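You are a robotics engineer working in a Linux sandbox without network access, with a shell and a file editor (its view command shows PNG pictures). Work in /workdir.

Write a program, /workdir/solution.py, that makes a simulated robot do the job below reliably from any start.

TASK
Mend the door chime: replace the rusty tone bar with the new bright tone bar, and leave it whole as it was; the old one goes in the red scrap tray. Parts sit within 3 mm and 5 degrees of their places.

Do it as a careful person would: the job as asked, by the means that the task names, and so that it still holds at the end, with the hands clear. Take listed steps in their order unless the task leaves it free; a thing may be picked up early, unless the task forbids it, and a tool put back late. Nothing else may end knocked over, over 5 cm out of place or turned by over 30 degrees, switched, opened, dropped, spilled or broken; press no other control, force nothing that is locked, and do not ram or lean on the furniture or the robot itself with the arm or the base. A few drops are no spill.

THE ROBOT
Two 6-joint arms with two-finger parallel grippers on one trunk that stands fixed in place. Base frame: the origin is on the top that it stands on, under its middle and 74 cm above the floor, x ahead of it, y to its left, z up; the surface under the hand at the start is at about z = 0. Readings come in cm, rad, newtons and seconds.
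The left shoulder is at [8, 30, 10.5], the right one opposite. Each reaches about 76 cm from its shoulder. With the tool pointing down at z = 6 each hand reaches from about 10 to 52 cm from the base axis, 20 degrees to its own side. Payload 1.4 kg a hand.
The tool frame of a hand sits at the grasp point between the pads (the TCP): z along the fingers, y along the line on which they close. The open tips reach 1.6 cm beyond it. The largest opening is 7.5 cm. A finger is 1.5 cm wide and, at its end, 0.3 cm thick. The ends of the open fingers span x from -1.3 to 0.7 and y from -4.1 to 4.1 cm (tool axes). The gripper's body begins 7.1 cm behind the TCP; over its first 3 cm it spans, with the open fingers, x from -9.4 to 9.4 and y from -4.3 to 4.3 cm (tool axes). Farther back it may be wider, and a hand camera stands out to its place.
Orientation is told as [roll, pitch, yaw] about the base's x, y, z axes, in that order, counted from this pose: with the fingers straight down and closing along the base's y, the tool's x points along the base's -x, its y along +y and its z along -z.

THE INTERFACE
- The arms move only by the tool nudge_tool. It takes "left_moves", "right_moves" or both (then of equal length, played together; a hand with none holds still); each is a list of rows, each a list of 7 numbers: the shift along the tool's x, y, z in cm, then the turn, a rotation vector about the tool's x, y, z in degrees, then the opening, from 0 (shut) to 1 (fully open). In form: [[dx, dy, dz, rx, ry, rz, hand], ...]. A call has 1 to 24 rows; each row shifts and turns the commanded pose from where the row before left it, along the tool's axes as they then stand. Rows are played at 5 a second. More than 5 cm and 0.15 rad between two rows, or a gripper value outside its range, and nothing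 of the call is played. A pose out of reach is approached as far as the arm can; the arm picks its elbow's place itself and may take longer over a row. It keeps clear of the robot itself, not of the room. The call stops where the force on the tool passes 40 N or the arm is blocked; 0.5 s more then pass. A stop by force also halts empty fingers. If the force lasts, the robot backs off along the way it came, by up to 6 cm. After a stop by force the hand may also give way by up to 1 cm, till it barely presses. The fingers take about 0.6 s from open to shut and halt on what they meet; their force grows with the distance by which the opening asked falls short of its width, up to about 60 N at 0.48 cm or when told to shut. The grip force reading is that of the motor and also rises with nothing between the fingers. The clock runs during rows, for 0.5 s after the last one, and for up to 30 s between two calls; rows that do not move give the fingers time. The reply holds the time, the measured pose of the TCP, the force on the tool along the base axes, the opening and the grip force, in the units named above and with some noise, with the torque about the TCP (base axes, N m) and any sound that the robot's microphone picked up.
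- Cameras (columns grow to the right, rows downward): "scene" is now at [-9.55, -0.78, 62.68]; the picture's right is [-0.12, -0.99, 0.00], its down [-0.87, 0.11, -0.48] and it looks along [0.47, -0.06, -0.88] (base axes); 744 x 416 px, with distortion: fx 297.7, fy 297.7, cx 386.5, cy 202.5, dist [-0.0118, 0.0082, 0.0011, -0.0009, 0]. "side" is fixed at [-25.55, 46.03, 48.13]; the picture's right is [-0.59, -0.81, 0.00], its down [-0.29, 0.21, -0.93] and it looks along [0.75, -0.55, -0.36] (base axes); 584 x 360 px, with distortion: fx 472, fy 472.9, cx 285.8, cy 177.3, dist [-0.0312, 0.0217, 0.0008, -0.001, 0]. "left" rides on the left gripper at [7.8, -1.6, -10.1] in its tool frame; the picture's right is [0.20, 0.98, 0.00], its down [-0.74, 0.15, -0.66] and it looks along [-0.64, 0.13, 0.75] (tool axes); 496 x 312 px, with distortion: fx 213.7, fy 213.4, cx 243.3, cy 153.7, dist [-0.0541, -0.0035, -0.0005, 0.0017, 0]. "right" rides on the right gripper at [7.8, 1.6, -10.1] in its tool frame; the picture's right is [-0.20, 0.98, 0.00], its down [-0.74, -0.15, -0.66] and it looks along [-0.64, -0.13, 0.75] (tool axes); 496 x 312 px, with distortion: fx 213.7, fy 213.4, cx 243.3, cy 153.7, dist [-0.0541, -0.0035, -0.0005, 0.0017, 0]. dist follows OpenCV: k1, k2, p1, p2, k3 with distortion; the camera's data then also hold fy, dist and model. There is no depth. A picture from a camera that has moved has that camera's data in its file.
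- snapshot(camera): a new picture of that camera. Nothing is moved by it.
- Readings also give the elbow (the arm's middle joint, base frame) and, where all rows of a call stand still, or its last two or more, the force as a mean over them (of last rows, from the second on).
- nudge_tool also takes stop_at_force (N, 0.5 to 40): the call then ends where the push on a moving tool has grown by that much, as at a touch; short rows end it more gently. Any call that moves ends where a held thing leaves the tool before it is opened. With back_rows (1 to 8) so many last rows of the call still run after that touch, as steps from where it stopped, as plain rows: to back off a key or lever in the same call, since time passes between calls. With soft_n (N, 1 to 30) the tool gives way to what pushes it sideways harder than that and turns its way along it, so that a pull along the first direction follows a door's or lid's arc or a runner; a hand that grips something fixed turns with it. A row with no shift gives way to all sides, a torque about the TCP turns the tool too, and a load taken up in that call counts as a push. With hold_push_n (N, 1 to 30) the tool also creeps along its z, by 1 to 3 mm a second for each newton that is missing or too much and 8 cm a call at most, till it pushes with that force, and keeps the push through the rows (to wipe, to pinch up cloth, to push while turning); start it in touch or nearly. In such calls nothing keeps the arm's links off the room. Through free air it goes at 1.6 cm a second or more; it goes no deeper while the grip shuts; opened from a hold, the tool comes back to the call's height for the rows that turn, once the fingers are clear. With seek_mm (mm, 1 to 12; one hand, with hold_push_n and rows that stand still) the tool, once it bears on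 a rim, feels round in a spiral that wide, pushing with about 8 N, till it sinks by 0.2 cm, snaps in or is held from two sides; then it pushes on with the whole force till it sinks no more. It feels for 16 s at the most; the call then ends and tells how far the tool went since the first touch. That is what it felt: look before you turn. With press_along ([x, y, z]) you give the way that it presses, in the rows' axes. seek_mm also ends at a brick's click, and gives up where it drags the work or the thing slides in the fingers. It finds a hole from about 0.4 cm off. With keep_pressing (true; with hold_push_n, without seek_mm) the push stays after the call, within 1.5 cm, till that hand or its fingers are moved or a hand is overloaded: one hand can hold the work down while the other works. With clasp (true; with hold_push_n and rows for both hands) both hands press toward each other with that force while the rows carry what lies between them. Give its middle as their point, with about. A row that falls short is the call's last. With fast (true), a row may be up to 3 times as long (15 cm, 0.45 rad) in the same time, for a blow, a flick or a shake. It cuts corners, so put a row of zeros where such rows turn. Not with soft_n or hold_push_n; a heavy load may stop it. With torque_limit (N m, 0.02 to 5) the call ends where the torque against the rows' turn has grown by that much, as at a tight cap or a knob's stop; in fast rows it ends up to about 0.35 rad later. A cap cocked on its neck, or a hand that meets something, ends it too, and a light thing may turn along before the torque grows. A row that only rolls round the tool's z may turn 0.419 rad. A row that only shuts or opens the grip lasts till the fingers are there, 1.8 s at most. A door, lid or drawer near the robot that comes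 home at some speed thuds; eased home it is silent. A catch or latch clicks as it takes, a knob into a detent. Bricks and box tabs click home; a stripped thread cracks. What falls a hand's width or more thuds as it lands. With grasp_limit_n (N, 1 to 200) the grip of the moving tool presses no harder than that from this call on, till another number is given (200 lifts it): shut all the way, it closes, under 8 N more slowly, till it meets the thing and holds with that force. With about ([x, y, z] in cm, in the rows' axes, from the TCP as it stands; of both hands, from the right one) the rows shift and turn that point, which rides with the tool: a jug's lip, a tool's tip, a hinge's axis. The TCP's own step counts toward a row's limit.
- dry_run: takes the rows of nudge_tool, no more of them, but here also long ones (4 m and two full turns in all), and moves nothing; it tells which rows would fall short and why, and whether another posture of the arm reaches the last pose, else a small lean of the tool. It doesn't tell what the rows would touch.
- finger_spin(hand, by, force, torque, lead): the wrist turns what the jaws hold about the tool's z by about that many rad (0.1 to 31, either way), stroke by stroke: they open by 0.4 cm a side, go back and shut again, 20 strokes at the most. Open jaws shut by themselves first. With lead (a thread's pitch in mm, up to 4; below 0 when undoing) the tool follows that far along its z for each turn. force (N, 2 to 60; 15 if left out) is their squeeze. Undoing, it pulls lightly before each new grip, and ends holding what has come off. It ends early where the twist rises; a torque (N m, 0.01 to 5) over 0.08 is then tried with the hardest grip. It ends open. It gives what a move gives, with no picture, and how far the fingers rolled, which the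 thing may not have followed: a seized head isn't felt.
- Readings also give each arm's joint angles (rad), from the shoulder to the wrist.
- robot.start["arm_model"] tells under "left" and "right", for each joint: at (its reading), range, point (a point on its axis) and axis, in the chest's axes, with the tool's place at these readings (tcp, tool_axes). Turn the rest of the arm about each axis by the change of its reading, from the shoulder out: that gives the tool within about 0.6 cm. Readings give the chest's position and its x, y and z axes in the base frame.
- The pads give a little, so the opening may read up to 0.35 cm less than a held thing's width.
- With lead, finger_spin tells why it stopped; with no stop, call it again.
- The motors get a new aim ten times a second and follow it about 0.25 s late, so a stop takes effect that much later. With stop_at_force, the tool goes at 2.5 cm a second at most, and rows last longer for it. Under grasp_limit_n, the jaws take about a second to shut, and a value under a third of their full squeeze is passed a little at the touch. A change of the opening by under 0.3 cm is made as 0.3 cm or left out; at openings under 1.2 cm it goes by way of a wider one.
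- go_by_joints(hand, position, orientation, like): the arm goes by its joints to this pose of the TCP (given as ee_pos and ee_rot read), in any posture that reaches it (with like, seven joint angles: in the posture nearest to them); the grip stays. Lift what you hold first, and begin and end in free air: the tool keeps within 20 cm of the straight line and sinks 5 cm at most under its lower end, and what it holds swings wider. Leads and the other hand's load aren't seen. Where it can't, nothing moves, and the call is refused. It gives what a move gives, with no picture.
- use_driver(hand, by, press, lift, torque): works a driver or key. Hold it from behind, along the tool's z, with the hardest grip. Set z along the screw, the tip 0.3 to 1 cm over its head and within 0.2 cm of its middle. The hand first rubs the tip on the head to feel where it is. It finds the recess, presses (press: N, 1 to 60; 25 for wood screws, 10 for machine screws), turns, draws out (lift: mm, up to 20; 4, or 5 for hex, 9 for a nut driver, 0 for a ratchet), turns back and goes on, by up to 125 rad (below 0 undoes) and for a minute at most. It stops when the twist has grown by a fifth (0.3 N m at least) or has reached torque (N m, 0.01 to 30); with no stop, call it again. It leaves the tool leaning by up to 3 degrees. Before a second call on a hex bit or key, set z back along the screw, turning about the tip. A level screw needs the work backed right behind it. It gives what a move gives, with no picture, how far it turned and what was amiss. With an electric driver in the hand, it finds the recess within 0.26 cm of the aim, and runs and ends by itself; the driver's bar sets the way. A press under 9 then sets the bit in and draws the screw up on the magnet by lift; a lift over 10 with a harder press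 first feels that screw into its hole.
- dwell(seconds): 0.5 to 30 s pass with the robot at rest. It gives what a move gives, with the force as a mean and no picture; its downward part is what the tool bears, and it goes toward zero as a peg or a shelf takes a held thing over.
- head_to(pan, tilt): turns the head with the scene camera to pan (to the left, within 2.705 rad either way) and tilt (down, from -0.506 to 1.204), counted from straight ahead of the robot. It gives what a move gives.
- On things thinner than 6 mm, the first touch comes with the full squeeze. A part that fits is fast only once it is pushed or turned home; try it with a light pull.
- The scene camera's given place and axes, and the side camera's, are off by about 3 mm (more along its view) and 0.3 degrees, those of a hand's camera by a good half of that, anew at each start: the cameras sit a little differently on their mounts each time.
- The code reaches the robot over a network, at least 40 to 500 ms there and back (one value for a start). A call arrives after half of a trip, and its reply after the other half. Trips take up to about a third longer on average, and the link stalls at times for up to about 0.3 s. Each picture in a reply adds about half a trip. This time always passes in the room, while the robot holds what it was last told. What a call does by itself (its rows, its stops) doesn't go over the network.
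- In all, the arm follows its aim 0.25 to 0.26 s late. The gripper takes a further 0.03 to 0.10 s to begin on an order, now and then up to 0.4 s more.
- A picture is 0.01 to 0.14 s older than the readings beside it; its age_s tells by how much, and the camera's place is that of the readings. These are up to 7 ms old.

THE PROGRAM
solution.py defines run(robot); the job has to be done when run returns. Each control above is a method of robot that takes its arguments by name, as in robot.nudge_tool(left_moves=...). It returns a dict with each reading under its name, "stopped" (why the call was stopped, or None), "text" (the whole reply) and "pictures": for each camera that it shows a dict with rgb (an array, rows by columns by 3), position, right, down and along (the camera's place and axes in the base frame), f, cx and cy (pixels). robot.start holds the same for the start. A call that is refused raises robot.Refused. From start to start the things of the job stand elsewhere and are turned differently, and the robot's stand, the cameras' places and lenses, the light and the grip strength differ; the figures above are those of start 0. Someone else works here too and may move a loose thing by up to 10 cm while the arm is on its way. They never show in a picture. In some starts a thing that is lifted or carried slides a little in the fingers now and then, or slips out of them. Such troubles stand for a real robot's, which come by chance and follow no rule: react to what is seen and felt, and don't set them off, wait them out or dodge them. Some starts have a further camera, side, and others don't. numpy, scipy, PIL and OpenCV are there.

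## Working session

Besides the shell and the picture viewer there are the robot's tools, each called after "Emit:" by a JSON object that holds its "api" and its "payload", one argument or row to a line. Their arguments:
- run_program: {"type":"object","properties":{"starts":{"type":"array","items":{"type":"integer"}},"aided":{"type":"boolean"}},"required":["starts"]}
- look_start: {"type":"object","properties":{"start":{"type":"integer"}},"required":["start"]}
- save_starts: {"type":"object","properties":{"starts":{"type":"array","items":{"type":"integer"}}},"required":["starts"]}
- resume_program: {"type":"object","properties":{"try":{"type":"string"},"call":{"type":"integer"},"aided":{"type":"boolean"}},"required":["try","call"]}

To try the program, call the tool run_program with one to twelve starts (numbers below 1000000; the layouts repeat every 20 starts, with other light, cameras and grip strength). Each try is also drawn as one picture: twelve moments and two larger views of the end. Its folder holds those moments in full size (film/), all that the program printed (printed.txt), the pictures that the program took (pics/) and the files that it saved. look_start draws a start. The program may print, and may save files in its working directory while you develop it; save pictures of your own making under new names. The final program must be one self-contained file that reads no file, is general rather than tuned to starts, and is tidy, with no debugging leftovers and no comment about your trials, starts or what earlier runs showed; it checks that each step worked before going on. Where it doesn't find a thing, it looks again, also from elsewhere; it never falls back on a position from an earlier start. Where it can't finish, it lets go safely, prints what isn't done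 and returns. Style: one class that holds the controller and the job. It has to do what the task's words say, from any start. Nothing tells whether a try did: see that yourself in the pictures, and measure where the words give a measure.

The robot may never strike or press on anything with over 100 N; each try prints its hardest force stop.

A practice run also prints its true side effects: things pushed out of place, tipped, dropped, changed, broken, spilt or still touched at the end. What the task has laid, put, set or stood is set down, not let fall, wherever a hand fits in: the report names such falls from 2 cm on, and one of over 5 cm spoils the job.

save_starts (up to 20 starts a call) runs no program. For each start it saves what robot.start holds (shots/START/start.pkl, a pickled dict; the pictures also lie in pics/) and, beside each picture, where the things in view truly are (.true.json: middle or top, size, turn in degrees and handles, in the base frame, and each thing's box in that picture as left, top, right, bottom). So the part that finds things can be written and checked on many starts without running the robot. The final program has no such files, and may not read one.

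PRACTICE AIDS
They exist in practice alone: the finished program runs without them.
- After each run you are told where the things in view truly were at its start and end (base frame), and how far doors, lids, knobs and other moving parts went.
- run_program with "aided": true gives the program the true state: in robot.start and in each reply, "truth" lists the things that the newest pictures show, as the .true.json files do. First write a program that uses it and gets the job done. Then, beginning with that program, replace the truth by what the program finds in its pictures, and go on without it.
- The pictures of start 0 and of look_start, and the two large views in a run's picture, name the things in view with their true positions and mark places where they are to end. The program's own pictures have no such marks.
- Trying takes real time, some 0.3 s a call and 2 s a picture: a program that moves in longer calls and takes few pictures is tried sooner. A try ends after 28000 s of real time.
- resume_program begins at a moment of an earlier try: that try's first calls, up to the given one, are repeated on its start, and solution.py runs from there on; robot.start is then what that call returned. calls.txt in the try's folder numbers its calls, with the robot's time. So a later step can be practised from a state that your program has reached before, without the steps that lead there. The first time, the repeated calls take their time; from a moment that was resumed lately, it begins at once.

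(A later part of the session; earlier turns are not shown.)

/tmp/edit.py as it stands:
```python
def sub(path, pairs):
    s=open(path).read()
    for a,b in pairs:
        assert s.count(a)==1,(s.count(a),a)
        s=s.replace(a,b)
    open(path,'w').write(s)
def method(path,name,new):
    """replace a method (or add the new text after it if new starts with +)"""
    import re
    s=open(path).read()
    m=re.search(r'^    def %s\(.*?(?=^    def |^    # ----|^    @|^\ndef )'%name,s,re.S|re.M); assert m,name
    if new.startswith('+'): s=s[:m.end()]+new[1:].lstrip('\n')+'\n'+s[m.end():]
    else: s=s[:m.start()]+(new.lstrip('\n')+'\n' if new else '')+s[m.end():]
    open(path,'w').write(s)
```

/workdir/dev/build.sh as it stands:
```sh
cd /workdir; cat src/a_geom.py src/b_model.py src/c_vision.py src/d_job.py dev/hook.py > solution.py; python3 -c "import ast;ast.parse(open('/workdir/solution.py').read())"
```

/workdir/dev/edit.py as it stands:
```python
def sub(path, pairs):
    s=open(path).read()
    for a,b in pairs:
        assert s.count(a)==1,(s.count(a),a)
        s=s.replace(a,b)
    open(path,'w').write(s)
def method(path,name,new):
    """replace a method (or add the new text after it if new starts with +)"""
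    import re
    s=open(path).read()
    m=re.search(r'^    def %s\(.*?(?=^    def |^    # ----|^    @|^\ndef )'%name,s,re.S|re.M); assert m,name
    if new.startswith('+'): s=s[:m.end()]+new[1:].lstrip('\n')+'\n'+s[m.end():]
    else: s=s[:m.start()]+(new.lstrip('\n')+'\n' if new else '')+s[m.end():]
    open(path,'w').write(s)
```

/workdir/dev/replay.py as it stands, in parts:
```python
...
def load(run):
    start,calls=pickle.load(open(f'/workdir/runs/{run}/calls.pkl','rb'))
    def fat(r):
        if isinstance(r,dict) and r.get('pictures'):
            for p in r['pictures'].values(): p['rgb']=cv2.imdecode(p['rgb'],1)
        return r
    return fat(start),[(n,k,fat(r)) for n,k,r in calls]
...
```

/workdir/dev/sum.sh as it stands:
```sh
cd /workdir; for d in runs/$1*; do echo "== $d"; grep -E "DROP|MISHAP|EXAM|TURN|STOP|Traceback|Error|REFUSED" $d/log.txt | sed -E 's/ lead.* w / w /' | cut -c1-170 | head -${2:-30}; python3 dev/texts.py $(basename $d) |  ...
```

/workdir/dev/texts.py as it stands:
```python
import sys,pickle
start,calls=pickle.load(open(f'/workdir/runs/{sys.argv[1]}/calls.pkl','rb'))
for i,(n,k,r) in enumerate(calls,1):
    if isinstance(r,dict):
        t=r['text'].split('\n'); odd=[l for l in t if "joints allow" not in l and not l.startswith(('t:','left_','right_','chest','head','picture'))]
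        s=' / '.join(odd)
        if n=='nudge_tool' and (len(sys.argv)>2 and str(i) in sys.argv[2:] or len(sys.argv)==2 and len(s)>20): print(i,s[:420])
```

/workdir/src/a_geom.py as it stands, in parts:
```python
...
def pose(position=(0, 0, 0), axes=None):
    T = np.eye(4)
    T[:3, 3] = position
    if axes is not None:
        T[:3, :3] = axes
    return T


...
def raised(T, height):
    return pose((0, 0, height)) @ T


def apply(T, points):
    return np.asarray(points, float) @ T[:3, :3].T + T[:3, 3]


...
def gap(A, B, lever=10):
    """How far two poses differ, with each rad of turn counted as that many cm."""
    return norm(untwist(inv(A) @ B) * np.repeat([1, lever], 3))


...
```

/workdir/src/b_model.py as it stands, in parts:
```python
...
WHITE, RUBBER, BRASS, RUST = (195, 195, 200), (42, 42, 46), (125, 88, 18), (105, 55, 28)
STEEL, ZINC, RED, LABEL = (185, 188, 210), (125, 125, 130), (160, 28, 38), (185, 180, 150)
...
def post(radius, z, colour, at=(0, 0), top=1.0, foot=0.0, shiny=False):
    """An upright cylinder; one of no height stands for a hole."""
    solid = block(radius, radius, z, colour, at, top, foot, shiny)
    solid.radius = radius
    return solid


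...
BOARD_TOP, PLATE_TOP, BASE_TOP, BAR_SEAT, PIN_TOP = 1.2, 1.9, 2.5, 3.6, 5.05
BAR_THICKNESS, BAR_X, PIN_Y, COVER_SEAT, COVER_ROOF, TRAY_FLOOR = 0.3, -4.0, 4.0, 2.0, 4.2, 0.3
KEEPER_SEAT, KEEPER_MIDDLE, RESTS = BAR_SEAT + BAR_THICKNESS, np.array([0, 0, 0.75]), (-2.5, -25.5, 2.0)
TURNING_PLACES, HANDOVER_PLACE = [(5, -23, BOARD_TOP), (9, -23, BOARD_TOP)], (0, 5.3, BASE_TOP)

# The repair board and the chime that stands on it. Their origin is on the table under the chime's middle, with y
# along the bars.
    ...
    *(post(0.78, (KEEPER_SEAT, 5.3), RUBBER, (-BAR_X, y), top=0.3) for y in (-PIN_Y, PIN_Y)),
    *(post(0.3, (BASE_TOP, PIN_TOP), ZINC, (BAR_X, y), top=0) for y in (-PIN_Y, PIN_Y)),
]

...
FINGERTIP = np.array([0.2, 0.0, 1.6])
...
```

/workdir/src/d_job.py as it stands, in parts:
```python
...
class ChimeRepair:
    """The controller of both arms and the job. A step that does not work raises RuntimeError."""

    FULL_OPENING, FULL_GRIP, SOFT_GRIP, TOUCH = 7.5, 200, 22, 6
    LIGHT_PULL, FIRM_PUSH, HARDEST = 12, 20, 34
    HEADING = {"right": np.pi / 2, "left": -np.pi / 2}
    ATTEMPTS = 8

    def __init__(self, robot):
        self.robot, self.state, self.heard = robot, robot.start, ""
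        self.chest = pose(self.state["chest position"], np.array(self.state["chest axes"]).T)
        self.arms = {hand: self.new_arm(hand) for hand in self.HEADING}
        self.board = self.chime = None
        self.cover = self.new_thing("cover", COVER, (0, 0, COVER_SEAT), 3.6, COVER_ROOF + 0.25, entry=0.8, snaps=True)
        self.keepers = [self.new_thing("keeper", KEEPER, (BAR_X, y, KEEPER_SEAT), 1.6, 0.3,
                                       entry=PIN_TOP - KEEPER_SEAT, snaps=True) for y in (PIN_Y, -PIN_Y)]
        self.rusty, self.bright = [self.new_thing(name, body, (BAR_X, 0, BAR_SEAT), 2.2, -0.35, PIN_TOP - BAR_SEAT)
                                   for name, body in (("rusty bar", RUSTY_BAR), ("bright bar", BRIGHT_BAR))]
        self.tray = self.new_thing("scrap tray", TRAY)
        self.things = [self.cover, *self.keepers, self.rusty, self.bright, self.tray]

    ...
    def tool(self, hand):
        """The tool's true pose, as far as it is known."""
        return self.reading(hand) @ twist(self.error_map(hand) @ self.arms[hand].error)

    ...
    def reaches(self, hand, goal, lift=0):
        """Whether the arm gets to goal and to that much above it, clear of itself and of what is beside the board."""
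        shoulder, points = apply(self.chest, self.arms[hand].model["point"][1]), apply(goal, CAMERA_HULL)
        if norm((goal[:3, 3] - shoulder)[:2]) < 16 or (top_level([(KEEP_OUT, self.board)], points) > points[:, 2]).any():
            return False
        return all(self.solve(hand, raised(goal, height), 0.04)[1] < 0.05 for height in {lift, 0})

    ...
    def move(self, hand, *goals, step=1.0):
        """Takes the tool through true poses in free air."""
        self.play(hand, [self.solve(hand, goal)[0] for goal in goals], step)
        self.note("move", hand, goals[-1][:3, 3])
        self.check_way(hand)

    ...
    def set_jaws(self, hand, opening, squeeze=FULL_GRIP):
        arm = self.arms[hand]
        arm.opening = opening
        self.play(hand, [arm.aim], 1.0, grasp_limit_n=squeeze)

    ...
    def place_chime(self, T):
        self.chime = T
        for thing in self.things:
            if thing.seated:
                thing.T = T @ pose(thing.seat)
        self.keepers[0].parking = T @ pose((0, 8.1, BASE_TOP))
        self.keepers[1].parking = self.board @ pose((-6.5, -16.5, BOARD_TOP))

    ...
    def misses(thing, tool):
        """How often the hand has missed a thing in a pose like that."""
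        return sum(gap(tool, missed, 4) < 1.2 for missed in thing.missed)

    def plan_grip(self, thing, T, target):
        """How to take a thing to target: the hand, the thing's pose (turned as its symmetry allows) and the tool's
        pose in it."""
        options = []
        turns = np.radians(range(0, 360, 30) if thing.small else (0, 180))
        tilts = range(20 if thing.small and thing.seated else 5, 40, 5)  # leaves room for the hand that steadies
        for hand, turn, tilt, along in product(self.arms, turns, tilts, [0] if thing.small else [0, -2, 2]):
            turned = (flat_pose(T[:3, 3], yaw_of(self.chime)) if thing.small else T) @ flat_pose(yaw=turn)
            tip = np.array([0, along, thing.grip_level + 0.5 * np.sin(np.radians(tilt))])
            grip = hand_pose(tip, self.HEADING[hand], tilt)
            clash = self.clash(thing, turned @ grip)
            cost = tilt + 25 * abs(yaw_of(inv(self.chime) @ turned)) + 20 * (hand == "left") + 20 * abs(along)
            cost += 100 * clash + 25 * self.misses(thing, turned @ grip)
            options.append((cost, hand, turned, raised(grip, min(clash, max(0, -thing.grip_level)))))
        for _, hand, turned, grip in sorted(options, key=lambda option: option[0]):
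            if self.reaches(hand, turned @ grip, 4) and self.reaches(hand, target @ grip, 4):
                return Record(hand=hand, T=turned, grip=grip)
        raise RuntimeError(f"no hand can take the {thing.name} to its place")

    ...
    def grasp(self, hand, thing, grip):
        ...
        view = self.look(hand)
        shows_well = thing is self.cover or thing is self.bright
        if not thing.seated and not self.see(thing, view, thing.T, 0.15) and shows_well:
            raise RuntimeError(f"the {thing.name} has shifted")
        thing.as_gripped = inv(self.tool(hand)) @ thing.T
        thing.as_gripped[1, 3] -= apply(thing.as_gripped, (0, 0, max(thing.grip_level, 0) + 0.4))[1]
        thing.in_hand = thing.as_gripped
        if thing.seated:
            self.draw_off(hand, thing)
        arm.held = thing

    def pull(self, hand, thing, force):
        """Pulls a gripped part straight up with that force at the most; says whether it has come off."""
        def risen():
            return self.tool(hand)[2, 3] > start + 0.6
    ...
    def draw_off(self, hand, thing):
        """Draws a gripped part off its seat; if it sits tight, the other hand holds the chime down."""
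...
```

Emit:
{"api": "run_program", "payload": {
  "starts": [28,34,21]
}}

```text
start 28: the program ran to its end; ended at 414 s after 369 calls; force stops 0; side effects: none; picture: runs/024_start28/film.png
truly, at the start (base frame, cm): bright tone bar middle [36.9, -28.5, 2.2], turned -90.0 degrees; chime cover middle [39.4, -3.0, 4.8], turned -90.0 degrees; red scrap tray top [37.4, 23.0, 1.5], turned -90.0 degrees; red scrap tray middle [37.4, 23.0, 2.7], turned -90.0 degrees; orange crew t-shirt middle [49.1, -51.1, 4.6], its own corners (two of the hem, then the upper outer ends) [[53.4, -41.3, 0.2], [51.5, -44.5, 0.2], [45.1, -41.5, 3.1], [46.5, -41.6, 0.4]], the middle of its top edge [47.0, -57.0, 7.9], 12% lying open; chime test plate middle [39.4, -3.0, 3.1], turned -90.0 degrees; chime repair board middle [43.4, -3.0, 1.0], turned -90.0 degrees; door chime leaflet middle [67.7, -1.0, 13.3], turned -89.0 degrees
truly, at the end (base frame, cm): bright tone bar middle [35.4, -3.1, 3.8], turned -90.0 degrees; rubber keeper middle [35.4, 1.0, 4.7], turned -113.0 degrees; chime cover middle [39.4, -3.0, 4.8], turned -89.0 degrees; rusty tone bar middle [37.6, 23.2, 1.8], turned -90.0 degrees; red scrap tray top [37.4, 23.0, 1.5], turned -90.0 degrees; orange crew t-shirt middle [49.1, -51.1, 4.6], its own corners (two of the hem, then the upper outer ends) [[53.4, -41.3, 0.2], [51.5, -44.5, 0.2], [45.1, -41.5, 3.1], [46.5, -41.6, 0.4]], the middle of its top edge [47.0, -57.0, 7.9], 12% lying open; red scrap tray middle [37.4, 23.0, 2.7], turned -90.0 degrees; chime test plate middle [39.4, -3.0, 3.1], turned -90.0 degrees; chime repair board middle [43.4, -3.0, 1.0], turned -90.0 degrees
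The cover slipped out of the fingers.
The fingers missed the keeper.
The rusty bar slipped out of the fingers.
The rusty bar slipped out of the fingers.
The rusty bar slipped out of the fingers.
The chime is mended.

start 34: the program ran to its end; ended at 300 s after 238 calls; force stops 0; side effects: none; picture: runs/024_start34/film.png
truly, at the start (base frame, cm): bright tone bar middle [36.9, -33.5, 2.2], turned -90.0 degrees; chime cover middle [39.4, -8.0, 4.8], turned -90.0 degrees; red scrap tray top [37.4, 18.0, 1.5], turned -90.0 degrees; red scrap tray middle [37.4, 18.0, 2.7], turned -90.0 degrees; chime test plate middle [39.4, -8.0, 3.1], turned -90.0 degrees; chime repair board middle [43.4, -8.0, 1.0], turned -90.0 degrees; orange crew t-shirt middle [49.1, -56.1, 4.6], its own corners (two of the hem, then the upper outer ends) [[53.4, -46.3, 0.2], [51.5, -49.5, 0.2], [45.1, -46.5, 3.1], [46.5, -46.6, 0.4]], the middle of its top edge [47.0, -62.0, 7.9], 12% lying open; door chime leaflet middle [67.3, -8.0, 13.3], turned -90.0 degrees
truly, at the end (base frame, cm): brass tone bar middle [43.4, -8.0, 3.8], turned -90.0 degrees; bright tone bar middle [37.2, -9.0, 3.2], turned -90.0 degrees; rubber keeper middle [43.4, -4.0, 4.7], turned -90.0 degrees; rubber keeper middle [43.4, -12.0, 4.7], turned -90.0 degrees; rubber keeper middle [39.5, 0.1, 3.4], turned -90.0 degrees; rubber keeper middle [33.0, -24.5, 2.0], turned -90.0 degrees; chime cover middle [21.6, -5.9, 2.8], turned -90.0 degrees; rusty tone bar middle [37.2, 18.5, 1.8], turned -90.0 degrees; red scrap tray top [37.4, 18.0, 1.5], turned -90.0 degrees; orange crew t-shirt middle [49.1, -56.1, 4.6], its own corners (two of the hem, then the upper outer ends) [[53.4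, -46.3, 0.2], [51.5, -49.5, 0.2], [45.1, -46.5, 3.1], [46.5, -46.6, 0.4]], the middle of its top edge [47.0, -62.0, 7.9], 12% lying open; red scrap tray middle [37.4, 18.0, 2.7], turned -90.0 degrees; chime test plate middle [39.4, -8.0, 3.1], turned -90.0 degrees; chime repair board middle [43.4, -8.0, 1.0], turned -90.0 degrees
The bright bar slipped out of the fingers.
The bright bar slipped out of the fingers.
The bright bar slipped out of the fingers.
The fingers did not get down beside the bright bar.
The fingers did not get down beside the bright bar.
The fingers did not get down beside the bright bar.
The fingers did not get down beside the bright bar.
The fingers did not get down beside the bright bar.
Not done: put the bright bar on, put a keeper on, put a keeper on, put the cover on.

start 21: the program ran to its end; ended at 351 s after 244 calls; force stops 1, the hardest at 40 N; side effects: none; picture: runs/024_start21/film.png
truly, at the start (base frame, cm): bright tone bar middle [31.9, -38.5, 2.2], turned -90.0 degrees; chime cover middle [34.4, -13.0, 4.8], turned -90.0 degrees; red scrap tray top [32.4, 13.0, 1.5], turned -90.0 degrees; chime test plate middle [34.4, -13.0, 3.1], turned -90.0 degrees; chime repair board middle [38.4, -13.0, 1.0], turned -90.0 degrees; red scrap tray middle [32.4, 13.0, 2.7], turned -90.0 degrees; door chime leaflet middle [62.9, -10.8, 13.3], turned -92.0 degrees; orange crew t-shirt middle [44.1, -61.1, 4.6], its own corners (two of the hem, then the upper outer ends) [[48.4, -51.3, 0.2], [46.5, -54.5, 0.2], [40.1, -51.5, 3.1], [41.5, -51.6, 0.4]], the middle of its top edge [42.0, -67.0, 7.9], 12% lying open
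truly, at the end (base frame, cm): brass tone bar middle [38.4, -13.0, 3.8], turned -90.0 degrees; bright tone bar middle [31.9, -38.5, 2.2], turned -90.0 degrees; rubber keeper middle [38.4, -9.0, 4.7], turned -90.0 degrees; rubber keeper middle [38.4, -17.0, 4.7], turned -90.0 degrees; rubber keeper middle [34.3, -4.6, 3.4], turned -120.0 degrees; rubber keeper middle [27.9, -29.1, 2.0], turned -90.0 degrees; chime cover middle [16.5, -6.9, 2.8], turned -90.0 degrees; rusty tone bar middle [31.9, -7.1, 3.3], turned -88.0 degrees; red scrap tray top [32.4, 13.0, 1.5], turned -90.0 degrees; orange crew t-shirt middle [44.1, -61.1, 4.6], its own corners (two of the hem, then the upper outer ends) [[48.4, -51.3, 0.2], [46.5, -54.5, 0.2], [40.1, -51.5, 3.1], [41.5, -51.6, 0.4]], the middle of its top edge [42.0, -67.0, 7.9], 12% lying open; red scrap tray middle [32.4, 13.0, 2.7], turned -90.0 degrees; chime test plate middle [34.4, -13.0, 3.1], turned -90.0 degrees; chime repair board middle [38.4, -13.0, 1.0], turned -90.0 degrees
The right hand was stopped.
The rusty bar slipped out of the fingers.
The rusty bar is no longer in its place.
The fingers missed the rusty bar.
The fingers did not get down beside the rusty bar.
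The fingers missed the rusty bar.
The fingers did not get down beside the rusty bar.
The fingers missed the rusty bar.
The fingers missed the rusty bar.
Not done: put the rusty bar in the tray, put the bright bar on, put a keeper on, put a keeper on, put the cover on.
```

```bash
cd /workdir; sh dev/sum.sh 024 | cut -c1-150 | grep -v "slipped"; awk '$1>=176 && $1<=206' runs/024_start34/log.txt | grep -v " look " | awk '/ see /{ if ($7>0.85) print; next} {print}' | cut -c1-150 | uniq -w 16 | head -40
```

```text
== runs/024_start21
 39   STOP stopped in row 1 (right hand): the force on the tool passed its limit at 40 N (the readings are from after the stop); the commande
 39  50.5 MISHAP the right hand was stopped
111 129.8 DROP r tip [-4.08 4.08 6.73] w 2.11 thing [-4.08 3.97 7.04][-1.0 0.5 0.6] rusty bar
135 178.9 MISHAP the rusty bar is no longer in its place
167 239.0 MISHAP the fingers missed the rusty bar
179 251.7 MISHAP the fingers did not get down beside the rusty bar
194 267.1 MISHAP the fingers missed the rusty bar
209 289.3 MISHAP the fingers did not get down beside the rusty bar
222 309.8 MISHAP the fingers missed the rusty bar
241 342.7 MISHAP the fingers missed the rusty bar
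== runs/024_start28
 19  26.4 DROP r tip [-2.87 -0.85 11.41] w 3.56 thing [-2.95 -0.84 6.92][-1.0 0.9 -0.0] cover
 58  69.8 MISHAP the fingers missed the keeper
149 185.0 DROP l tip [-2.20 20.30 5.58] w 2.11 thing [-2.19 20.41 6.09][0.4 0.8 -0.2] rusty bar
169 206.5 DROP l tip [-1.83 21.24 4.74] w 2.11 thing [-1.86 21.39 5.07][-12.6 -0.3 9.7] rusty bar
186 225.9 DROP l tip [-2.12 22.31 5.01] w 2.11 thing [-2.12 22.37 5.31][-10.4 -0.0 7.4] rusty bar
== runs/024_start34
142 171.7 DROP r tip [-3.65 -9.12 6.59] w 2.11 thing [-3.65 -9.02 6.99][-0.0 -0.2 0.6] bright bar
159 189.9 DROP r tip [-3.94 -6.46 6.25] w 2.11 thing [-3.95 -6.44 6.66][10.0 -0.2 -0.8] bright bar
175 207.6 DROP r tip [-3.88 -1.20 6.84] w 2.11 thing [-3.88 -1.18 7.11][4.1 -0.1 0.0] bright bar
189 224.0 MISHAP the fingers did not get down beside the bright bar
198 233.5 MISHAP the fingers did not get down beside the bright bar
208 244.1 MISHAP the fingers did not get down beside the bright bar
220 263.3 MISHAP the fingers did not get down beside the bright bar
235 292.0 MISHAP the fingers did not get down beside the bright bar
177 209.5 MISHAP the bright bar slipped out of the fingers
179 212.1 move r tip [-3.85 0.09 9.30] lead [-0.08 0.04 0.26] F [0.3 -0.3 -0.2] w 1.10 off [0.06 -0.00 -0.32]
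180 213.7 move r tip [-3.85 -2.94 13.74] lead [-0.08 0.09 0.19] F [1.2 1.5 1.0] w 7.47 off [0.02 -0.05 -0.26]
181 213.7 see bright bar sc 0.97 sup 44 at [-2.26 -1.33 3.69][-2.4 -29.4 0.1] x [0.08 -0.52 -0.81][-2.3 0.6 -0.7]
182 218.3 move r tip [-2.13 -1.27 7.02] lead [-0.10 -0.00 -0.28] F [-0.4 0.8 0.9] w 3.78 off [0.13 -0.06 0.30]
183 218.3 see bright bar sc 0.96 sup 44 at [-2.09 -0.92 3.09][-0.7 -28.3 -0.3] x [0.15 0.30 -0.43][0.9 0.1 -0.1]
184 219.9 move r tip [-1.96 -0.90 4.44] lead [-0.01 -0.07 -0.27] F [1.4 0.8 0.3] w 3.78 off [0.14 0.02 0.24]
185 219.9 see bright bar sc 0.93 sup 63 at [-2.10 -0.92 3.10][-0.4 -28.3 -0.4] x [-0.01 0.00 0.01][0.3 0.0 -0.0]
186 221.0 settled r tip [-2.07 -0.96 4.18] lead [-0.01 -0.08 -0.22] F [0.3 1.7 0.7] w 3.26 off [0.04 -0.04 -0.03]
187 221.9 sink r tip [-1.98 -0.92 4.17] lead [-0.11 -0.11 -0.80] F [-1.0 0.4 2.4] w 3.26 off [0.12 0.00 1.42]
188 222.9 sink r tip [-1.70 -0.80 4.09] lead [-0.44 -0.25 -1.29] F [-1.3 0.4 3.5] w 3.26 off [0.38 0.12 1.33]
189 224.0 MISHAP the fingers did not get down beside the bright bar
191 226.6 move r tip [-1.84 -1.07 7.86] lead [0.08 0.16 0.22] F [-1.8 -0.2 -1.0] w 4.37 off [-0.04 -0.14 -0.29]
192 228.5 move r tip [-2.14 -0.93 6.60] lead [-0.09 0.06 -0.22] F [0.2 0.3 0.4] w 3.78 off [0.06 -0.01 0.15]
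193 228.5 see bright bar sc 0.93 sup 49 at [-2.20 -0.98 3.14][-0.2 -28.3 -0.2] x [-0.10 -0.06 0.04][0.1 0.1 0.2]
194 230.1 move r tip [-2.07 -0.98 4.45] lead [-0.03 -0.03 -0.14] F [-0.9 0.7 1.4] w 3.78 off [0.22 0.01 0.07]
195 230.1 see bright bar sc 0.90 sup 63 at [-2.22 -0.99 3.13][-0.1 -28.2 -0.2] x [-0.02 -0.02 -0.01][0.1 0.1 0.1]
195 230.1 settled r tip [-2.21 -0.93 4.47] lead [-0.03 -0.03 -0.14] F [-0.9 0.7 1.4] w 3.78 off [0.10 0.07 0.09]
196 231.4 sink r tip [-2.02 -0.80 4.32] lead [-0.25 -0.23 -0.54] F [-0.7 -0.3 1.8] w 3.26 off [0.27 0.18 1.39]
197 232.3 sink r tip [-1.76 -0.71 4.29] lead [-0.67 -0.47 -1.06] F [-0.7 0.9 4.2] w 3.28 off [0.51 0.27 1.34]
198 233.5 MISHAP the fingers did not get down beside the bright bar
200 236.0 move r tip [-2.08 -0.94 7.96] lead [0.07 0.00 0.30] F [-0.6 0.1 -0.8] w 4.37 off [0.01 0.02 -0.36]
201 237.9 move r tip [-2.01 -0.91 6.71] lead [-0.14 -0.04 -0.37] F [0.7 1.5 0.5] w 3.78 off [0.22 0.06 0.38]
202 237.9 see bright bar sc 0.94 sup 44 at [-2.17 -0.93 3.11][-0.3 -28.2 -0.1] x [0.05 0.06 -0.02][-0.2 0.0 -0.0]
203 239.5 move r tip [-2.01 -0.99 4.52] lead [-0.13 0.07 -0.32] F [0.2 0.0 -0.4] w 3.78 off [0.18 -0.07 0.31]
204 239.5 see bright bar sc 0.91 sup 50 at [-2.14 -0.92 3.10][-0.2 -28.1 -0.2] x [0.03 0.01 -0.01][0.1 0.0 0.0]
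205 241.0 settled r tip [-2.22 -0.90 4.24] lead [-0.08 0.05 -0.34] F [0.0 -0.1 0.7] w 3.28 off [-0.06 0.02 0.04]
206 242.0 sink r tip [-1.98 -0.96 4.17] lead [-0.25 0.07 -0.85] F [-1.0 -0.3 2.3] w 3.26 off [0.15 -0.03 1.42]
```

```bash
cd /workdir; RAW=1 SC=1.6 NC=2 python3 dev/replay.py 024_start34 181 185 221 228 2>&1 | tail -1; grep -E "^(22[0-9]|23[0-5]) .* look" runs/024_start34/log.txt | cut -c1-30 | tr '\n' ' '
```

```text
KeyError: 221
225 275.3 look right sc 0.99 s 228 285.1 look left sc 0.91 su 230 286.5 look left sc 0.89 su 
```

```bash
cd /workdir; RAW=1 SC=1.6 NC=2 python3 dev/replay.py 024_start34 181 185 228 230 2>&1 | tail -1;
```

```text
The fingers did not get down beside the bright bar.
```

View /tmp/a.png

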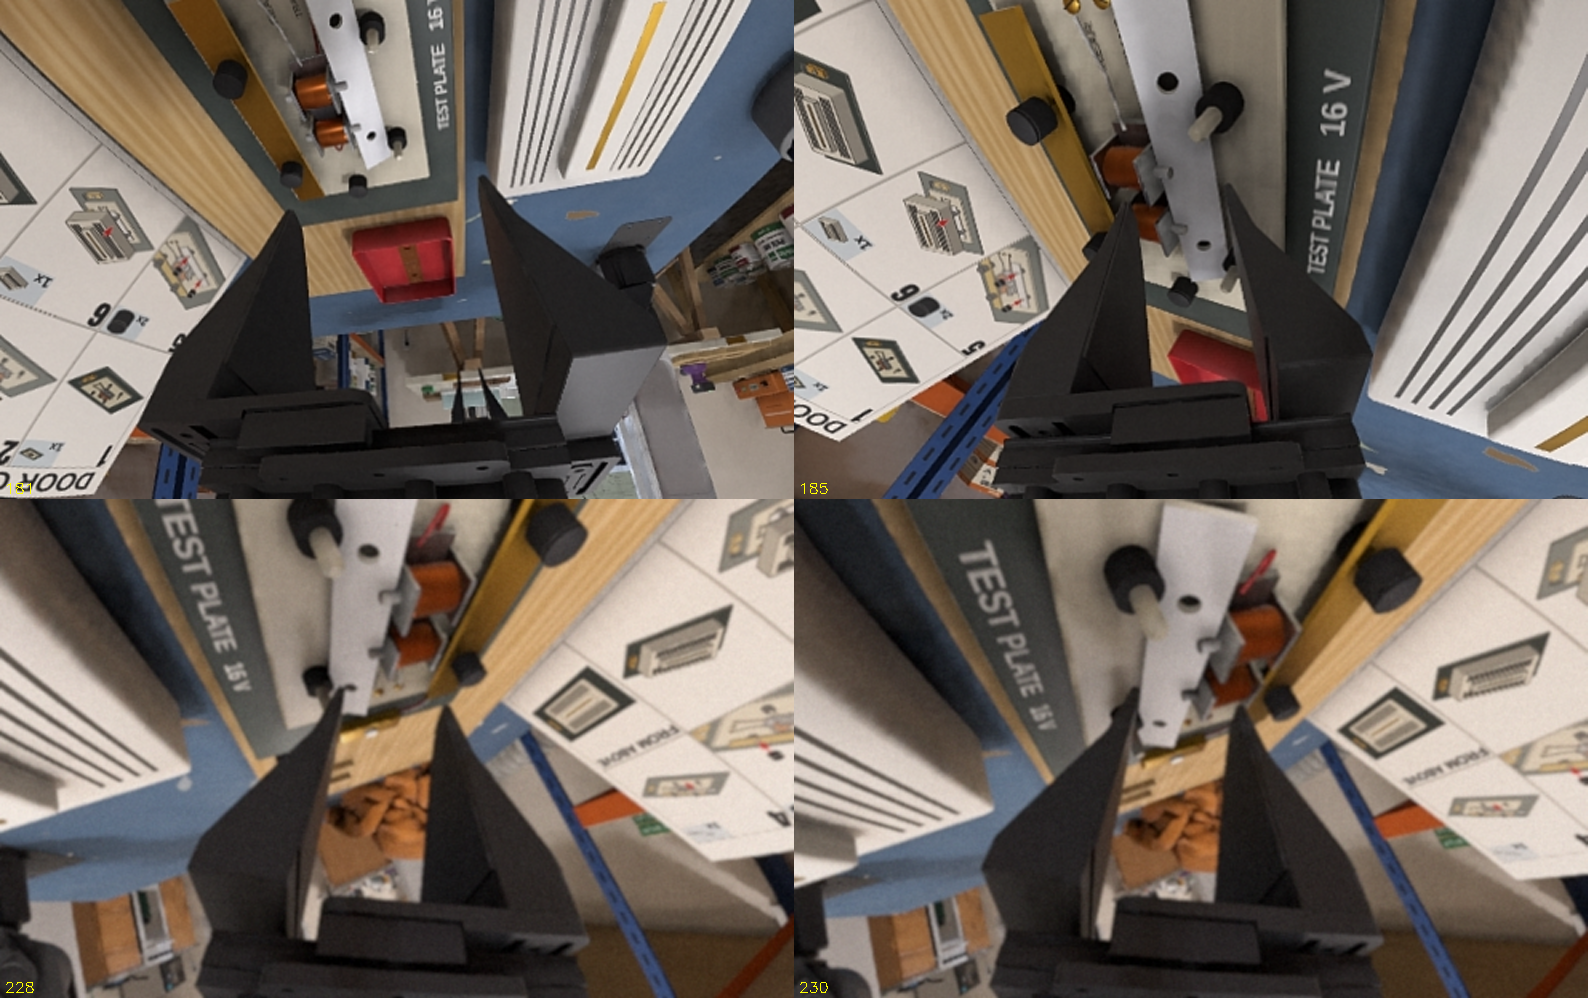

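```bash
cd /workdir; awk '$1>=113 && $1<=196' runs/024_start21/log.txt | grep -v " look \|move" | awk '/ see /{ if ($7>0.8) print; next} {print}' | cut -c1-125 | uniq -w 16 | head -44; awk '$1>=31 && $1<=41' runs/024_start21/log.txt | grep -v " look " | cut -c1-150; grep " look " runs/024_start21/log.txt | awk '$1>113{printf "%s ",$1}'
```

```text
113 131.9 MISHAP the rusty bar slipped out of the fingers
117 135.9 see rusty bar sc 0.86 sup 5 at [-2.11 12.42 2.27][-6.1 -0.1 -0.5] x [0.22 0.11 0.10][0.1 -0.1 -0.2]
119 142.1 see scrap tray sc 0.98 sup 37 at [-1.93 26.03 1.20][-0.0 0.0 -0.1] x [0.48 0.02 0.00][-0.0 0.0 0.1]
119 142.1 see rusty bar sc 0.90 sup 26 at [5.47 0.67 4.99][0.4 39.9 -0.2] x [0.20 -0.40 0.17][0.3 9.9 -0.1]
121 150.3 see rusty bar sc 0.82 sup 20 at [-2.38 6.57 2.16][0.7 -0.1 0.5] x [-0.07 -0.55 -0.34][0.7 -0.1 0.7]
125 159.5 see rusty bar sc 1.00 sup 4 at [-1.97 12.69 1.78][-6.5 0.0 -0.4] x [0.18 -0.45 -0.32][-0.9 0.0 -0.2]
129 168.6 see rusty bar sc 0.81 sup 28 at [-2.42 6.75 2.89][-4.3 3.6 2.5] x [0.14 -0.09 0.39][-4.3 3.6 2.7]
135 178.9 MISHAP the rusty bar is no longer in its place
141 187.4 see rusty bar sc 0.85 sup 14 at [-2.43 6.04 3.59][-11.2 -29.6 1.5] x [-0.23 -0.17 -0.07][0.3 0.6 1.8]
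147 201.1 see scrap tray sc 0.98 sup 37 at [-1.93 26.03 1.20][-0.0 0.0 -0.1] x [0.48 0.03 0.00][-0.0 0.0 0.1]
147 201.1 see rusty bar sc 0.90 sup 26 at [5.47 0.66 4.99][0.5 40.0 -0.2] x [0.21 -0.41 0.17][0.4 10.0 -0.1]
149 209.6 see rusty bar sc 0.92 sup 12 at [3.58 23.75 1.11][-1.4 0.1 -1.4] x [-0.06 0.12 -0.09][-1.4 0.1 -1.2]
152 221.7 see rusty bar sc 0.85 sup 43 at [-2.34 6.41 3.24][0.2 28.9 0.5] x [0.25 -0.75 -0.59][13.3 -2.0 -2.7]
154 225.5 see rusty bar sc 0.88 sup 44 at [-2.34 6.32 3.17][0.0 28.6 0.6] x [-0.00 -0.10 -0.07][-0.1 -0.2 0.1]
156 227.3 see rusty bar sc 0.82 sup 48 at [-2.37 6.39 3.21][0.1 28.6 0.5] x [-0.03 0.07 0.04][0.1 -0.0 -0.1]
160 232.2 settled l tip [-2.40 6.41 4.36] lead [0.02 -0.18 0.55] F [0.7 -0.1 -0.7] w 3.29 off [-0.13 0.01 -0.10]
161 233.3 sink l tip [-2.23 6.29 4.09] lead [-0.06 -0.08 0.21] F [0.9 -0.5 0.7] w 3.29 off [0.03 -0.10 0.70]
162 234.3 sink l tip [-2.27 6.30 3.85] lead [-0.04 -0.03 -0.11] F [1.5 -1.7 2.9] w 3.29 off [-0.01 -0.08 0.45]
163 235.2 sink l tip [-2.23 6.33 3.82] lead [-0.07 0.00 -0.45] F [1.9 -0.7 4.0] w 3.29 off [0.03 -0.05 0.42]
164 236.0 sink l tip [-2.27 6.32 3.80] lead [-0.05 0.04 -0.78] F [1.6 -0.8 4.4] w 3.29 off [-0.02 -0.05 0.41]
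165 236.9 sink l tip [-2.26 6.33 3.76] lead [-0.05 0.05 -1.06] F [2.1 0.0 5.1] w 3.29 off [-0.01 -0.03 0.36]
167 239.0 gripped l tip [-2.24 6.35 3.77] lead [-0.08 -0.08 -0.18] F [0.9 0.5 1.3] w 0.00 
167 239.0 MISHAP the fingers missed the rusty bar
171 243.2 see rusty bar sc 0.82 sup 41 at [-2.37 6.35 3.21][0.1 28.5 0.8] x [-0.01 -0.04 0.00][0.1 -0.1 0.3]
173 245.1 see rusty bar sc 0.89 sup 53 at [-2.38 6.44 3.24][0.1 28.4 0.9] x [-0.01 0.09 0.03][0.0 -0.0 0.0]
174 246.8 settled l tip [-2.23 6.44 4.47] lead [0.01 -0.13 0.37] F [1.6 -0.9 0.0] w 3.30 off [0.06 -0.01 -0.02]
175 247.9 sink l tip [-2.27 6.44 3.90] lead [0.01 -0.13 0.35] F [0.9 -0.1 -0.6] w 3.30 off [0.01 -0.01 0.46]
176 248.8 sink l tip [-2.26 6.43 3.86] lead [-0.00 -0.11 0.01] F [1.0 -1.7 0.0] w 3.30 off [0.01 -0.02 0.43]
177 249.6 sink l tip [-2.25 6.46 3.83] lead [-0.02 -0.14 -0.31] F [1.6 -0.3 2.5] w 3.29 off [0.02 0.03 0.40]
178 250.5 sink l tip [-2.23 6.47 3.78] lead [-0.06 -0.17 -0.58] F [0.7 0.0 3.9] w 3.29 off [0.04 0.04 0.35]
179 251.7 MISHAP the fingers did not get down beside the rusty bar
183 255.8 see rusty bar sc 0.86 sup 43 at [-2.37 6.35 3.22][0.1 28.3 0.8] x [0.01 -0.10 -0.02][0.0 -0.1 -0.0]
185 257.7 see rusty bar sc 0.84 sup 50 at [-2.38 6.47 3.25][0.1 28.3 0.9] x [-0.01 0.12 0.03][0.0 -0.0 0.1]
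187 260.3 settled l tip [-2.31 6.55 4.41] lead [0.06 -0.11 0.61] F [-0.7 0.5 -0.3] w 3.30 off [-0.02 0.07 -0.09]
188 261.4 sink l tip [-2.25 6.46 4.08] lead [0.02 -0.08 0.34] F [0.7 -1.2 0.1] w 3.30 off [0.03 -0.01 0.64]
189 262.4 sink l tip [-2.28 6.47 3.85] lead [0.03 -0.07 0.06] F [1.5 -1.0 2.2] w 3.29 off [0.00 -0.01 0.41]
190 263.3 sink l tip [-2.27 6.45 3.83] lead [0.03 -0.06 -0.25] F [0.8 -1.2 2.8] w 3.29 off [0.00 -0.01 0.39]
191 264.1 sink l tip [-2.29 6.44 3.79] lead [0.05 -0.04 -0.53] F [1.9 -1.4 3.3] w 3.29 off [-0.02 -0.02 0.35]
192 265.0 sink l tip [-2.33 6.43 3.77] lead [0.11 -0.03 -0.79] F [1.6 -0.5 5.2] w 3.29 off [-0.06 -0.02 0.33]
194 267.1 gripped l tip [-2.18 6.41 3.85] lead [-0.06 -0.03 -0.10] F [-0.2 0.1 -0.6] w 0.00 
194 267.1 MISHAP the fingers missed the rusty bar
 33  44.6 settled r tip [-3.94 3.91 5.84] lead [-0.01 0.06 0.30] F [-0.3 -0.3 0.2] w 2.66 off [0.07 -0.08 -0.03]
 34  45.6 sink r tip [-3.78 3.94 5.51] lead [-0.15 0.08 0.04] F [2.1 1.2 0.0] w 2.66 off [0.21 -0.07 1.14]
 35  46.7 sink r tip [-3.99 3.98 4.91] lead [-0.04 0.09 0.02] F [1.2 0.1 0.2] w 2.66 off [0.01 -0.02 0.54]
 36  47.5 sink r tip [-3.96 4.04 4.58] lead [-0.05 0.06 -0.09] F [1.1 -0.3 0.6] w 2.66 off [0.03 0.04 0.21]
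 37  48.4 sink r tip [-3.92 4.05 4.52] lead [-0.10 0.02 -0.19] F [-0.2 -0.3 0.2] w 2.66 off [0.07 0.05 0.15]
 38  49.2 sink r tip [-3.94 4.04 4.35] lead [-0.11 0.01 -0.17] F [0.8 -0.6 0.1] w 2.66 off [0.04 0.03 -0.03]
 39   STOP stopped in row 1 (right hand): the force on the tool passed its limit at 40 N (the readings are from after the stop); the commande
 39  50.5 MISHAP the right hand was stopped
 41  52.8 move r tip [-4.09 4.19 7.73] lead [0.02 -0.04 0.30] F [-0.4 0.6 -0.2] w 2.71 off [-0.06 0.15 -0.51]
117 119 121 123 125 127 129 131 133 135 139 141 143 145 147 149 152 154 156 171 173 183 185 198 201 203 214 216 227 230 232 
```

```bash
cd /workdir; python3 - <<'E'
import pickle
st,calls=pickle.load(open('runs/024_start21/calls.pkl','rb'))
for i in (38,39,40,53,54,55,56,57):
    n,k,r=calls[i-1]; print(i,n,{a:b for a,b in k.items() if 'moves' not in a},r['t'],[r['right_'+x] for x in('ee_pos','width','finger_force','contact_force')],r.get('right_mean force'),r.get('heard'))
E
grep -h "^ *5[0-9] " runs/024_start21/log.txt | grep "sink\|grip" | cut -c1-130;  awk '$1>=50 && $1<=60' runs/024_start28/log.txt | cut -c1-150;  RAW=1 SC=1.6 NC=2 python3 dev/replay.py 024_start21 117 154 156 32 2>&1 | tail -1;
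```

```text
38 nudge_tool {} 49.2 [[31.07, -10.16, 5.32], 2.66, 0.1, [0.8, -0.6, 0.1]] None None
39 nudge_tool {'grasp_limit_n': 6} 50.5 [[31.06, -10.12, 5.22], 1.65, 0.3, [-1.0, -1.3, 0.3]] [0.84, 0.29, 1.89] None
40 nudge_tool {'grasp_limit_n': 200} 51.4 [[30.98, -10.16, 5.22], 2.71, 0.2, [0.3, -0.1, 0.0]] [0.21, 0.08, -0.15] None
53 nudge_tool {'grasp_limit_n': 200} 66.3 [[31.19, -10.2, 5.48], 1.47, 47.7, [-0.8, 0.3, 0.5]] [-0.15, -0.58, 0.42] None
 50  62.4 sink r tip [-3.91 3.97 4.81] lead [-0.09 0.06 -0.18] F [0.0 0.4 0.3] w 2.71 off [0.09 -0.04 0.44]
 51  63.2 sink r tip [-3.98 4.05 4.44] lead [-0.06 0.03 -0.18] F [0.1 0.5 0.5] w 2.71 off [0.01 0.04 0.07]
 53  66.3 gripped r tip [-4.06 4.04 4.26] lead [0.02 0.05 0.00] F [-0.8 0.3 0.5] w 1.47 
 52  63.6 settled r tip [-3.98 4.01 5.91] lead [0.04 0.01 -0.02] F [-0.8 -0.1 0.2] w 2.74 off [0.02 0.01 0.04]
 53  64.7 sink r tip [-3.94 4.01 5.58] lead [-0.01 0.00 -0.29] F [-0.6 0.5 1.3] w 2.74 off [0.06 0.01 1.21]
 54  65.7 sink r tip [-3.96 4.01 4.96] lead [-0.02 0.01 -0.27] F [0.7 0.8 1.2] w 2.74 off [0.03 -0.00 0.58]
 55  66.5 sink r tip [-3.98 4.04 4.52] lead [-0.02 -0.02 -0.29] F [-0.4 0.2 -0.4] w 2.74 off [0.02 0.03 0.14]
 56  67.3 sink r tip [-3.98 3.99 4.29] lead [-0.04 0.01 -0.22] F [0.2 0.5 0.4] w 2.74 off [0.02 -0.02 -0.08]
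 58  69.8 gripped r tip [-4.03 3.91 4.07] lead [0.01 0.09 -0.00] F [-0.6 0.0 0.3] w 2.11 
 58  69.8 MISHAP the fingers missed the keeper
 60  72.2 move r tip [-4.04 3.82 7.35] lead [0.05 0.09 0.57] F [-1.0 -0.1 0.4] w 3.20 off [-0.00 -0.07 -0.71]
KeyError: 32Traceback (most recent call last):
  File "<stdin>", line 4, in <module>
KeyError: 't'
```

View /tmp/a.png

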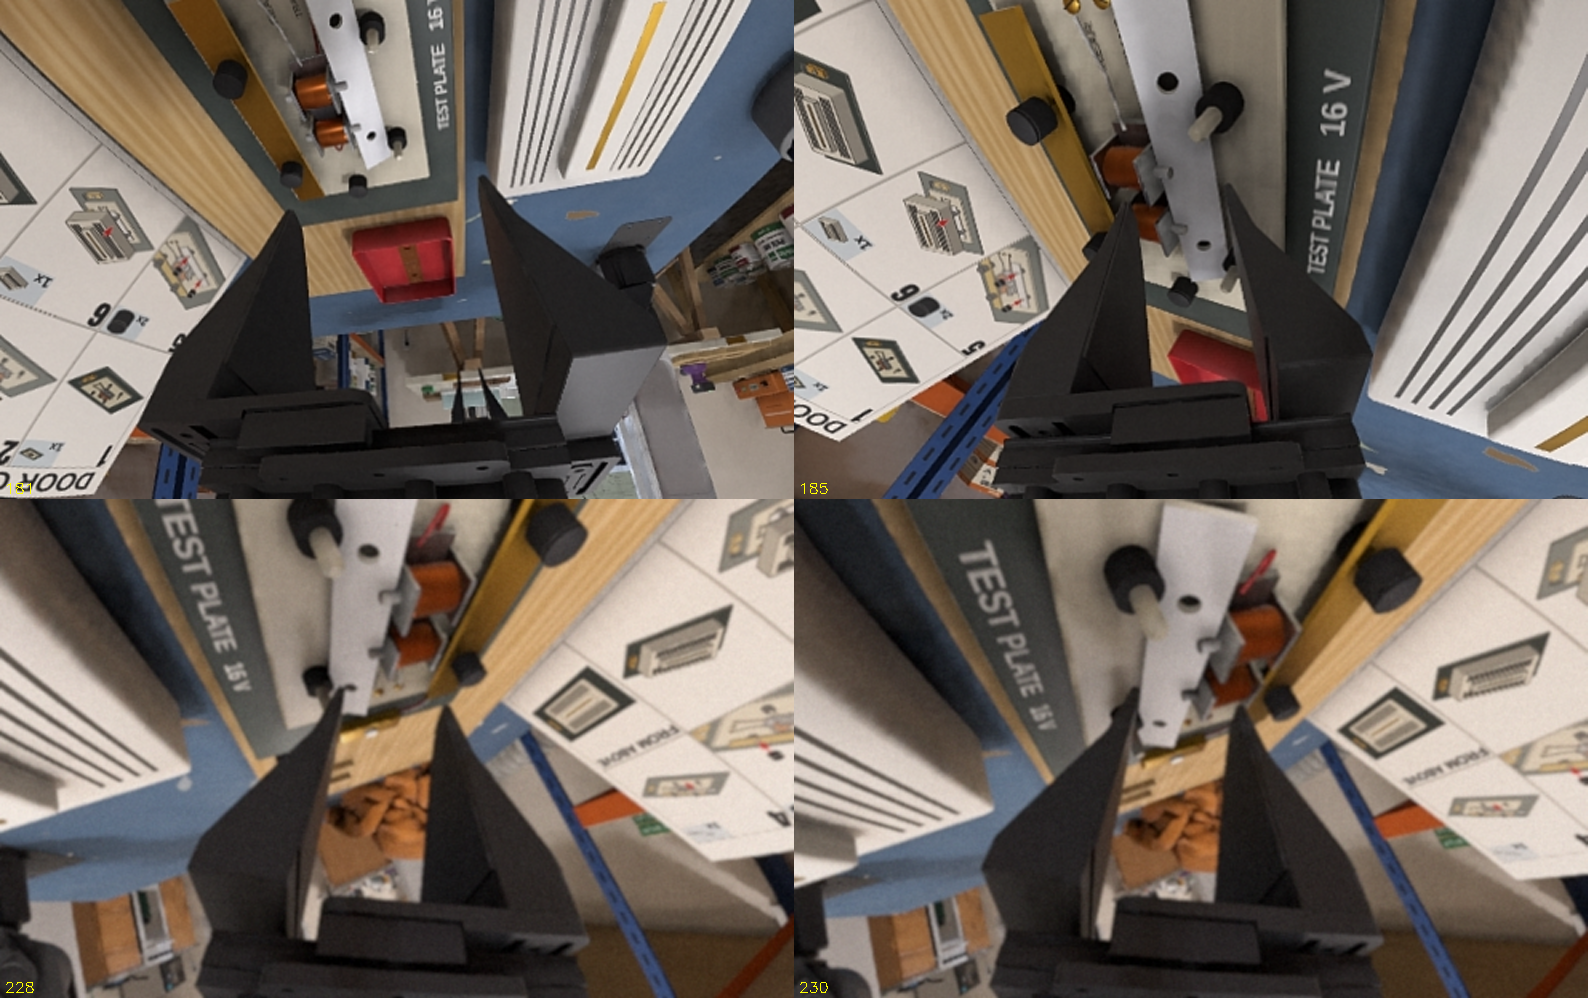

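```bash
cd /workdir; python3 - <<'E'
import sys; sys.path.insert(0,'dev')
from edit import *
sub('src/b_model.py',[('''    *(post(0.3, (BASE_TOP, PIN_TOP), ZINC, (BAR_X, y), top=0) for y in (-PIN_Y, PIN_Y)),
''','''    *(post(0.72, (BASE_TOP, BAR_SEAT), RUBBER, (BAR_X, y), top=0) for y in (-PIN_Y, PIN_Y)),
    *(post(0.3, (BAR_SEAT, PIN_TOP), ZINC, (BAR_X, y), top=0) for y in (-PIN_Y, PIN_Y)),
'''),
('''HANDOVER_PLACE = [(5, -23, BOARD_TOP), (9, -23, BOARD_TOP)], (0, 5.3, BASE_TOP)
''','''HANDOVER_PLACE = [(5, -23, BOARD_TOP), (9, -23, BOARD_TOP)], (0, 5.3, BASE_TOP)
UNDER_PLUNGERS = (2.3, 2.2, 4.0)  # within this of the chime's origin, the solenoid's plungers are overhead
''')])
sub('src/d_job.py',[
('KEEPER_SEAT), 1.6, 0.3,','KEEPER_SEAT), 1.6, 0.45,'),
('ATTEMPTS = 8','ATTEMPTS = 12'),
('gap(tool, missed, 4) < 1.2','gap(tool, missed, 2.5) < 1.2'),
('''        for hand, turn, tilt, along in product(self.arms, turns, tilts, [0] if thing.small else [0, -2, 2]):
''','''        places = [0] if thing.small else [0, -2, 2] if thing.seated or thing is self.cover else range(-6, 7, 2)
        for hand, turn, tilt, along in product(self.arms, turns, tilts, places):
'''),
('''20 * (hand == "left") + 20 * abs(along)
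            cost += 100 * clash + 25 * self.misses(thing, turned @ grip)
            options.append((cost, hand, turned, raised(grip, min(clash, max(0, -thing.grip_level)))))
        for _, hand, turned, grip in sorted(options, key=lambda option: option[0]):
            if self.reaches(hand, turned @ grip, 4) and self.reaches(hand, target @ grip, 4):
''','''20 * (hand == "left")
            cost += 30 * abs(along) ** 0.5 + 100 * clash + 40 * self.misses(thing, turned @ grip)
            grip = raised(grip, min(clash, max(0, -thing.grip_level)))
            options.append((cost, hand, turned, grip, thing.parking if abs(along) > 3 else target))
        for _, hand, turned, grip, end in sorted(options, key=lambda option: option[0]):
            if self.reaches(hand, turned @ grip, 4) and self.reaches(hand, end @ grip, 4):
'''),
('''            self.draw_off(hand, thing)
        arm.held = thing
''','''            self.draw_off(hand, thing)
        arm.held, along = thing, apply(grip, FINGERTIP)[1]
        if abs(along) > 3:
            self.draw_out(hand, thing, np.sign(along) * thing.T[:3, 1] * [1, 1, 0])
            raise RuntimeError(f"the {thing.name} is held by its end and has to be taken anew")
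'''),
('''        if thing.seated:
            self.set_jaws(hand, 0, self.TOUCH)
''',''),
('SOFT_GRIP, TOUCH = 7.5, 200, 22, 6','SOFT_GRIP = 7.5, 200, 22'),
])
method('src/d_job.py','draw_off','''+
    def draw_out(self, hand, bar, way):
        """Slides a held bar that way until none of it is under the plungers."""
        rim = apply(bar.T, np.array(list(product((-1, 1), np.linspace(-1, 1, 14), [0]))) * bar.plan.high)
        far = 0
        while (abs(apply(inv(self.chime), rim + far * way)) < UNDER_PLUNGERS).all(1).any():
            far += 1
        self.move(hand, pose(far * way + [0, 0, 0.4]) @ self.tool(hand), step=0.5)
''')
E
sh dev/build.sh; python3 dev/t3.py | awk '{print $1,$(NF-7),$(NF-6),$(NF-5),$(NF-4),$(NF-3),$(NF-2)}' | awk '{printf "%s | ", $0; if (NR%3==0) print ""}'; cat runs/024_start34/calls.txt | sed -n '176,181p' | cut -c1-120
```

```text
0 r5/0 r20/0 r20/0 r25/0 r5/0 0.8 | 1 r5/0 r20/0 r20/0 r15/0 r5/0 0.7 | 2 r5/0 r20/0 r20/0 r5/0 r5/0 0.7 | 
3 r5/0 r20/0 r20/0 r25/0 r5/0 0.8 | 4 r5/0 r20/0 r20/0 r15/0 r5/0 0.7 | 5 r5/0 r20/0 r20/0 r15/0 r5/0 0.7 | 
6 r5/0 r20/0 r20/0 r15/0 r5/0 0.7 | 7 r5/0 r20/0 r20/0 r5/0 r5/0 0.7 | 8 r10/0 r20/0 r20/0 l5/0 r5/0 0.8 | 
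9 r5/0 r20/0 r20/0 r15/0 r5/0 0.7 | 10 r5/0 r20/0 r20/0 r15/0 r5/0 0.7 | 11 r5/0 r20/0 r20/0 r10/0 r5/0 0.7 | 
12 r5/0 r20/0 r20/0 r30/0 r5/0 0.9 | 13 r5/0 r20/0 r20/0 r15/0 r5/0 0.7 | 14 r5/0 r20/0 r20/0 r35/0 r5/0 0.9 | 
15 r5/0 r20/0 r20/0 r20/0 r5/0 0.8 | 16 r5/0 r20/0 r20/0 r15/0 r5/0 0.7 | 17 r5/0 r20/0 r20/0 r15/0 r5/0 0.7 | 
18 r5/0 r20/0 r20/0 r15/0 r5/0 0.7 | 19 r5/0 r20/0 r20/0 r15/0 r5/0 0.7 | 176 208.6 s nudge_tool
177 209.5 s nudge_tool
178 210.5 s nudge_tool
179 212.1 s nudge_tool
180 213.7 s nudge_tool
181 213.7 s snapshot
```

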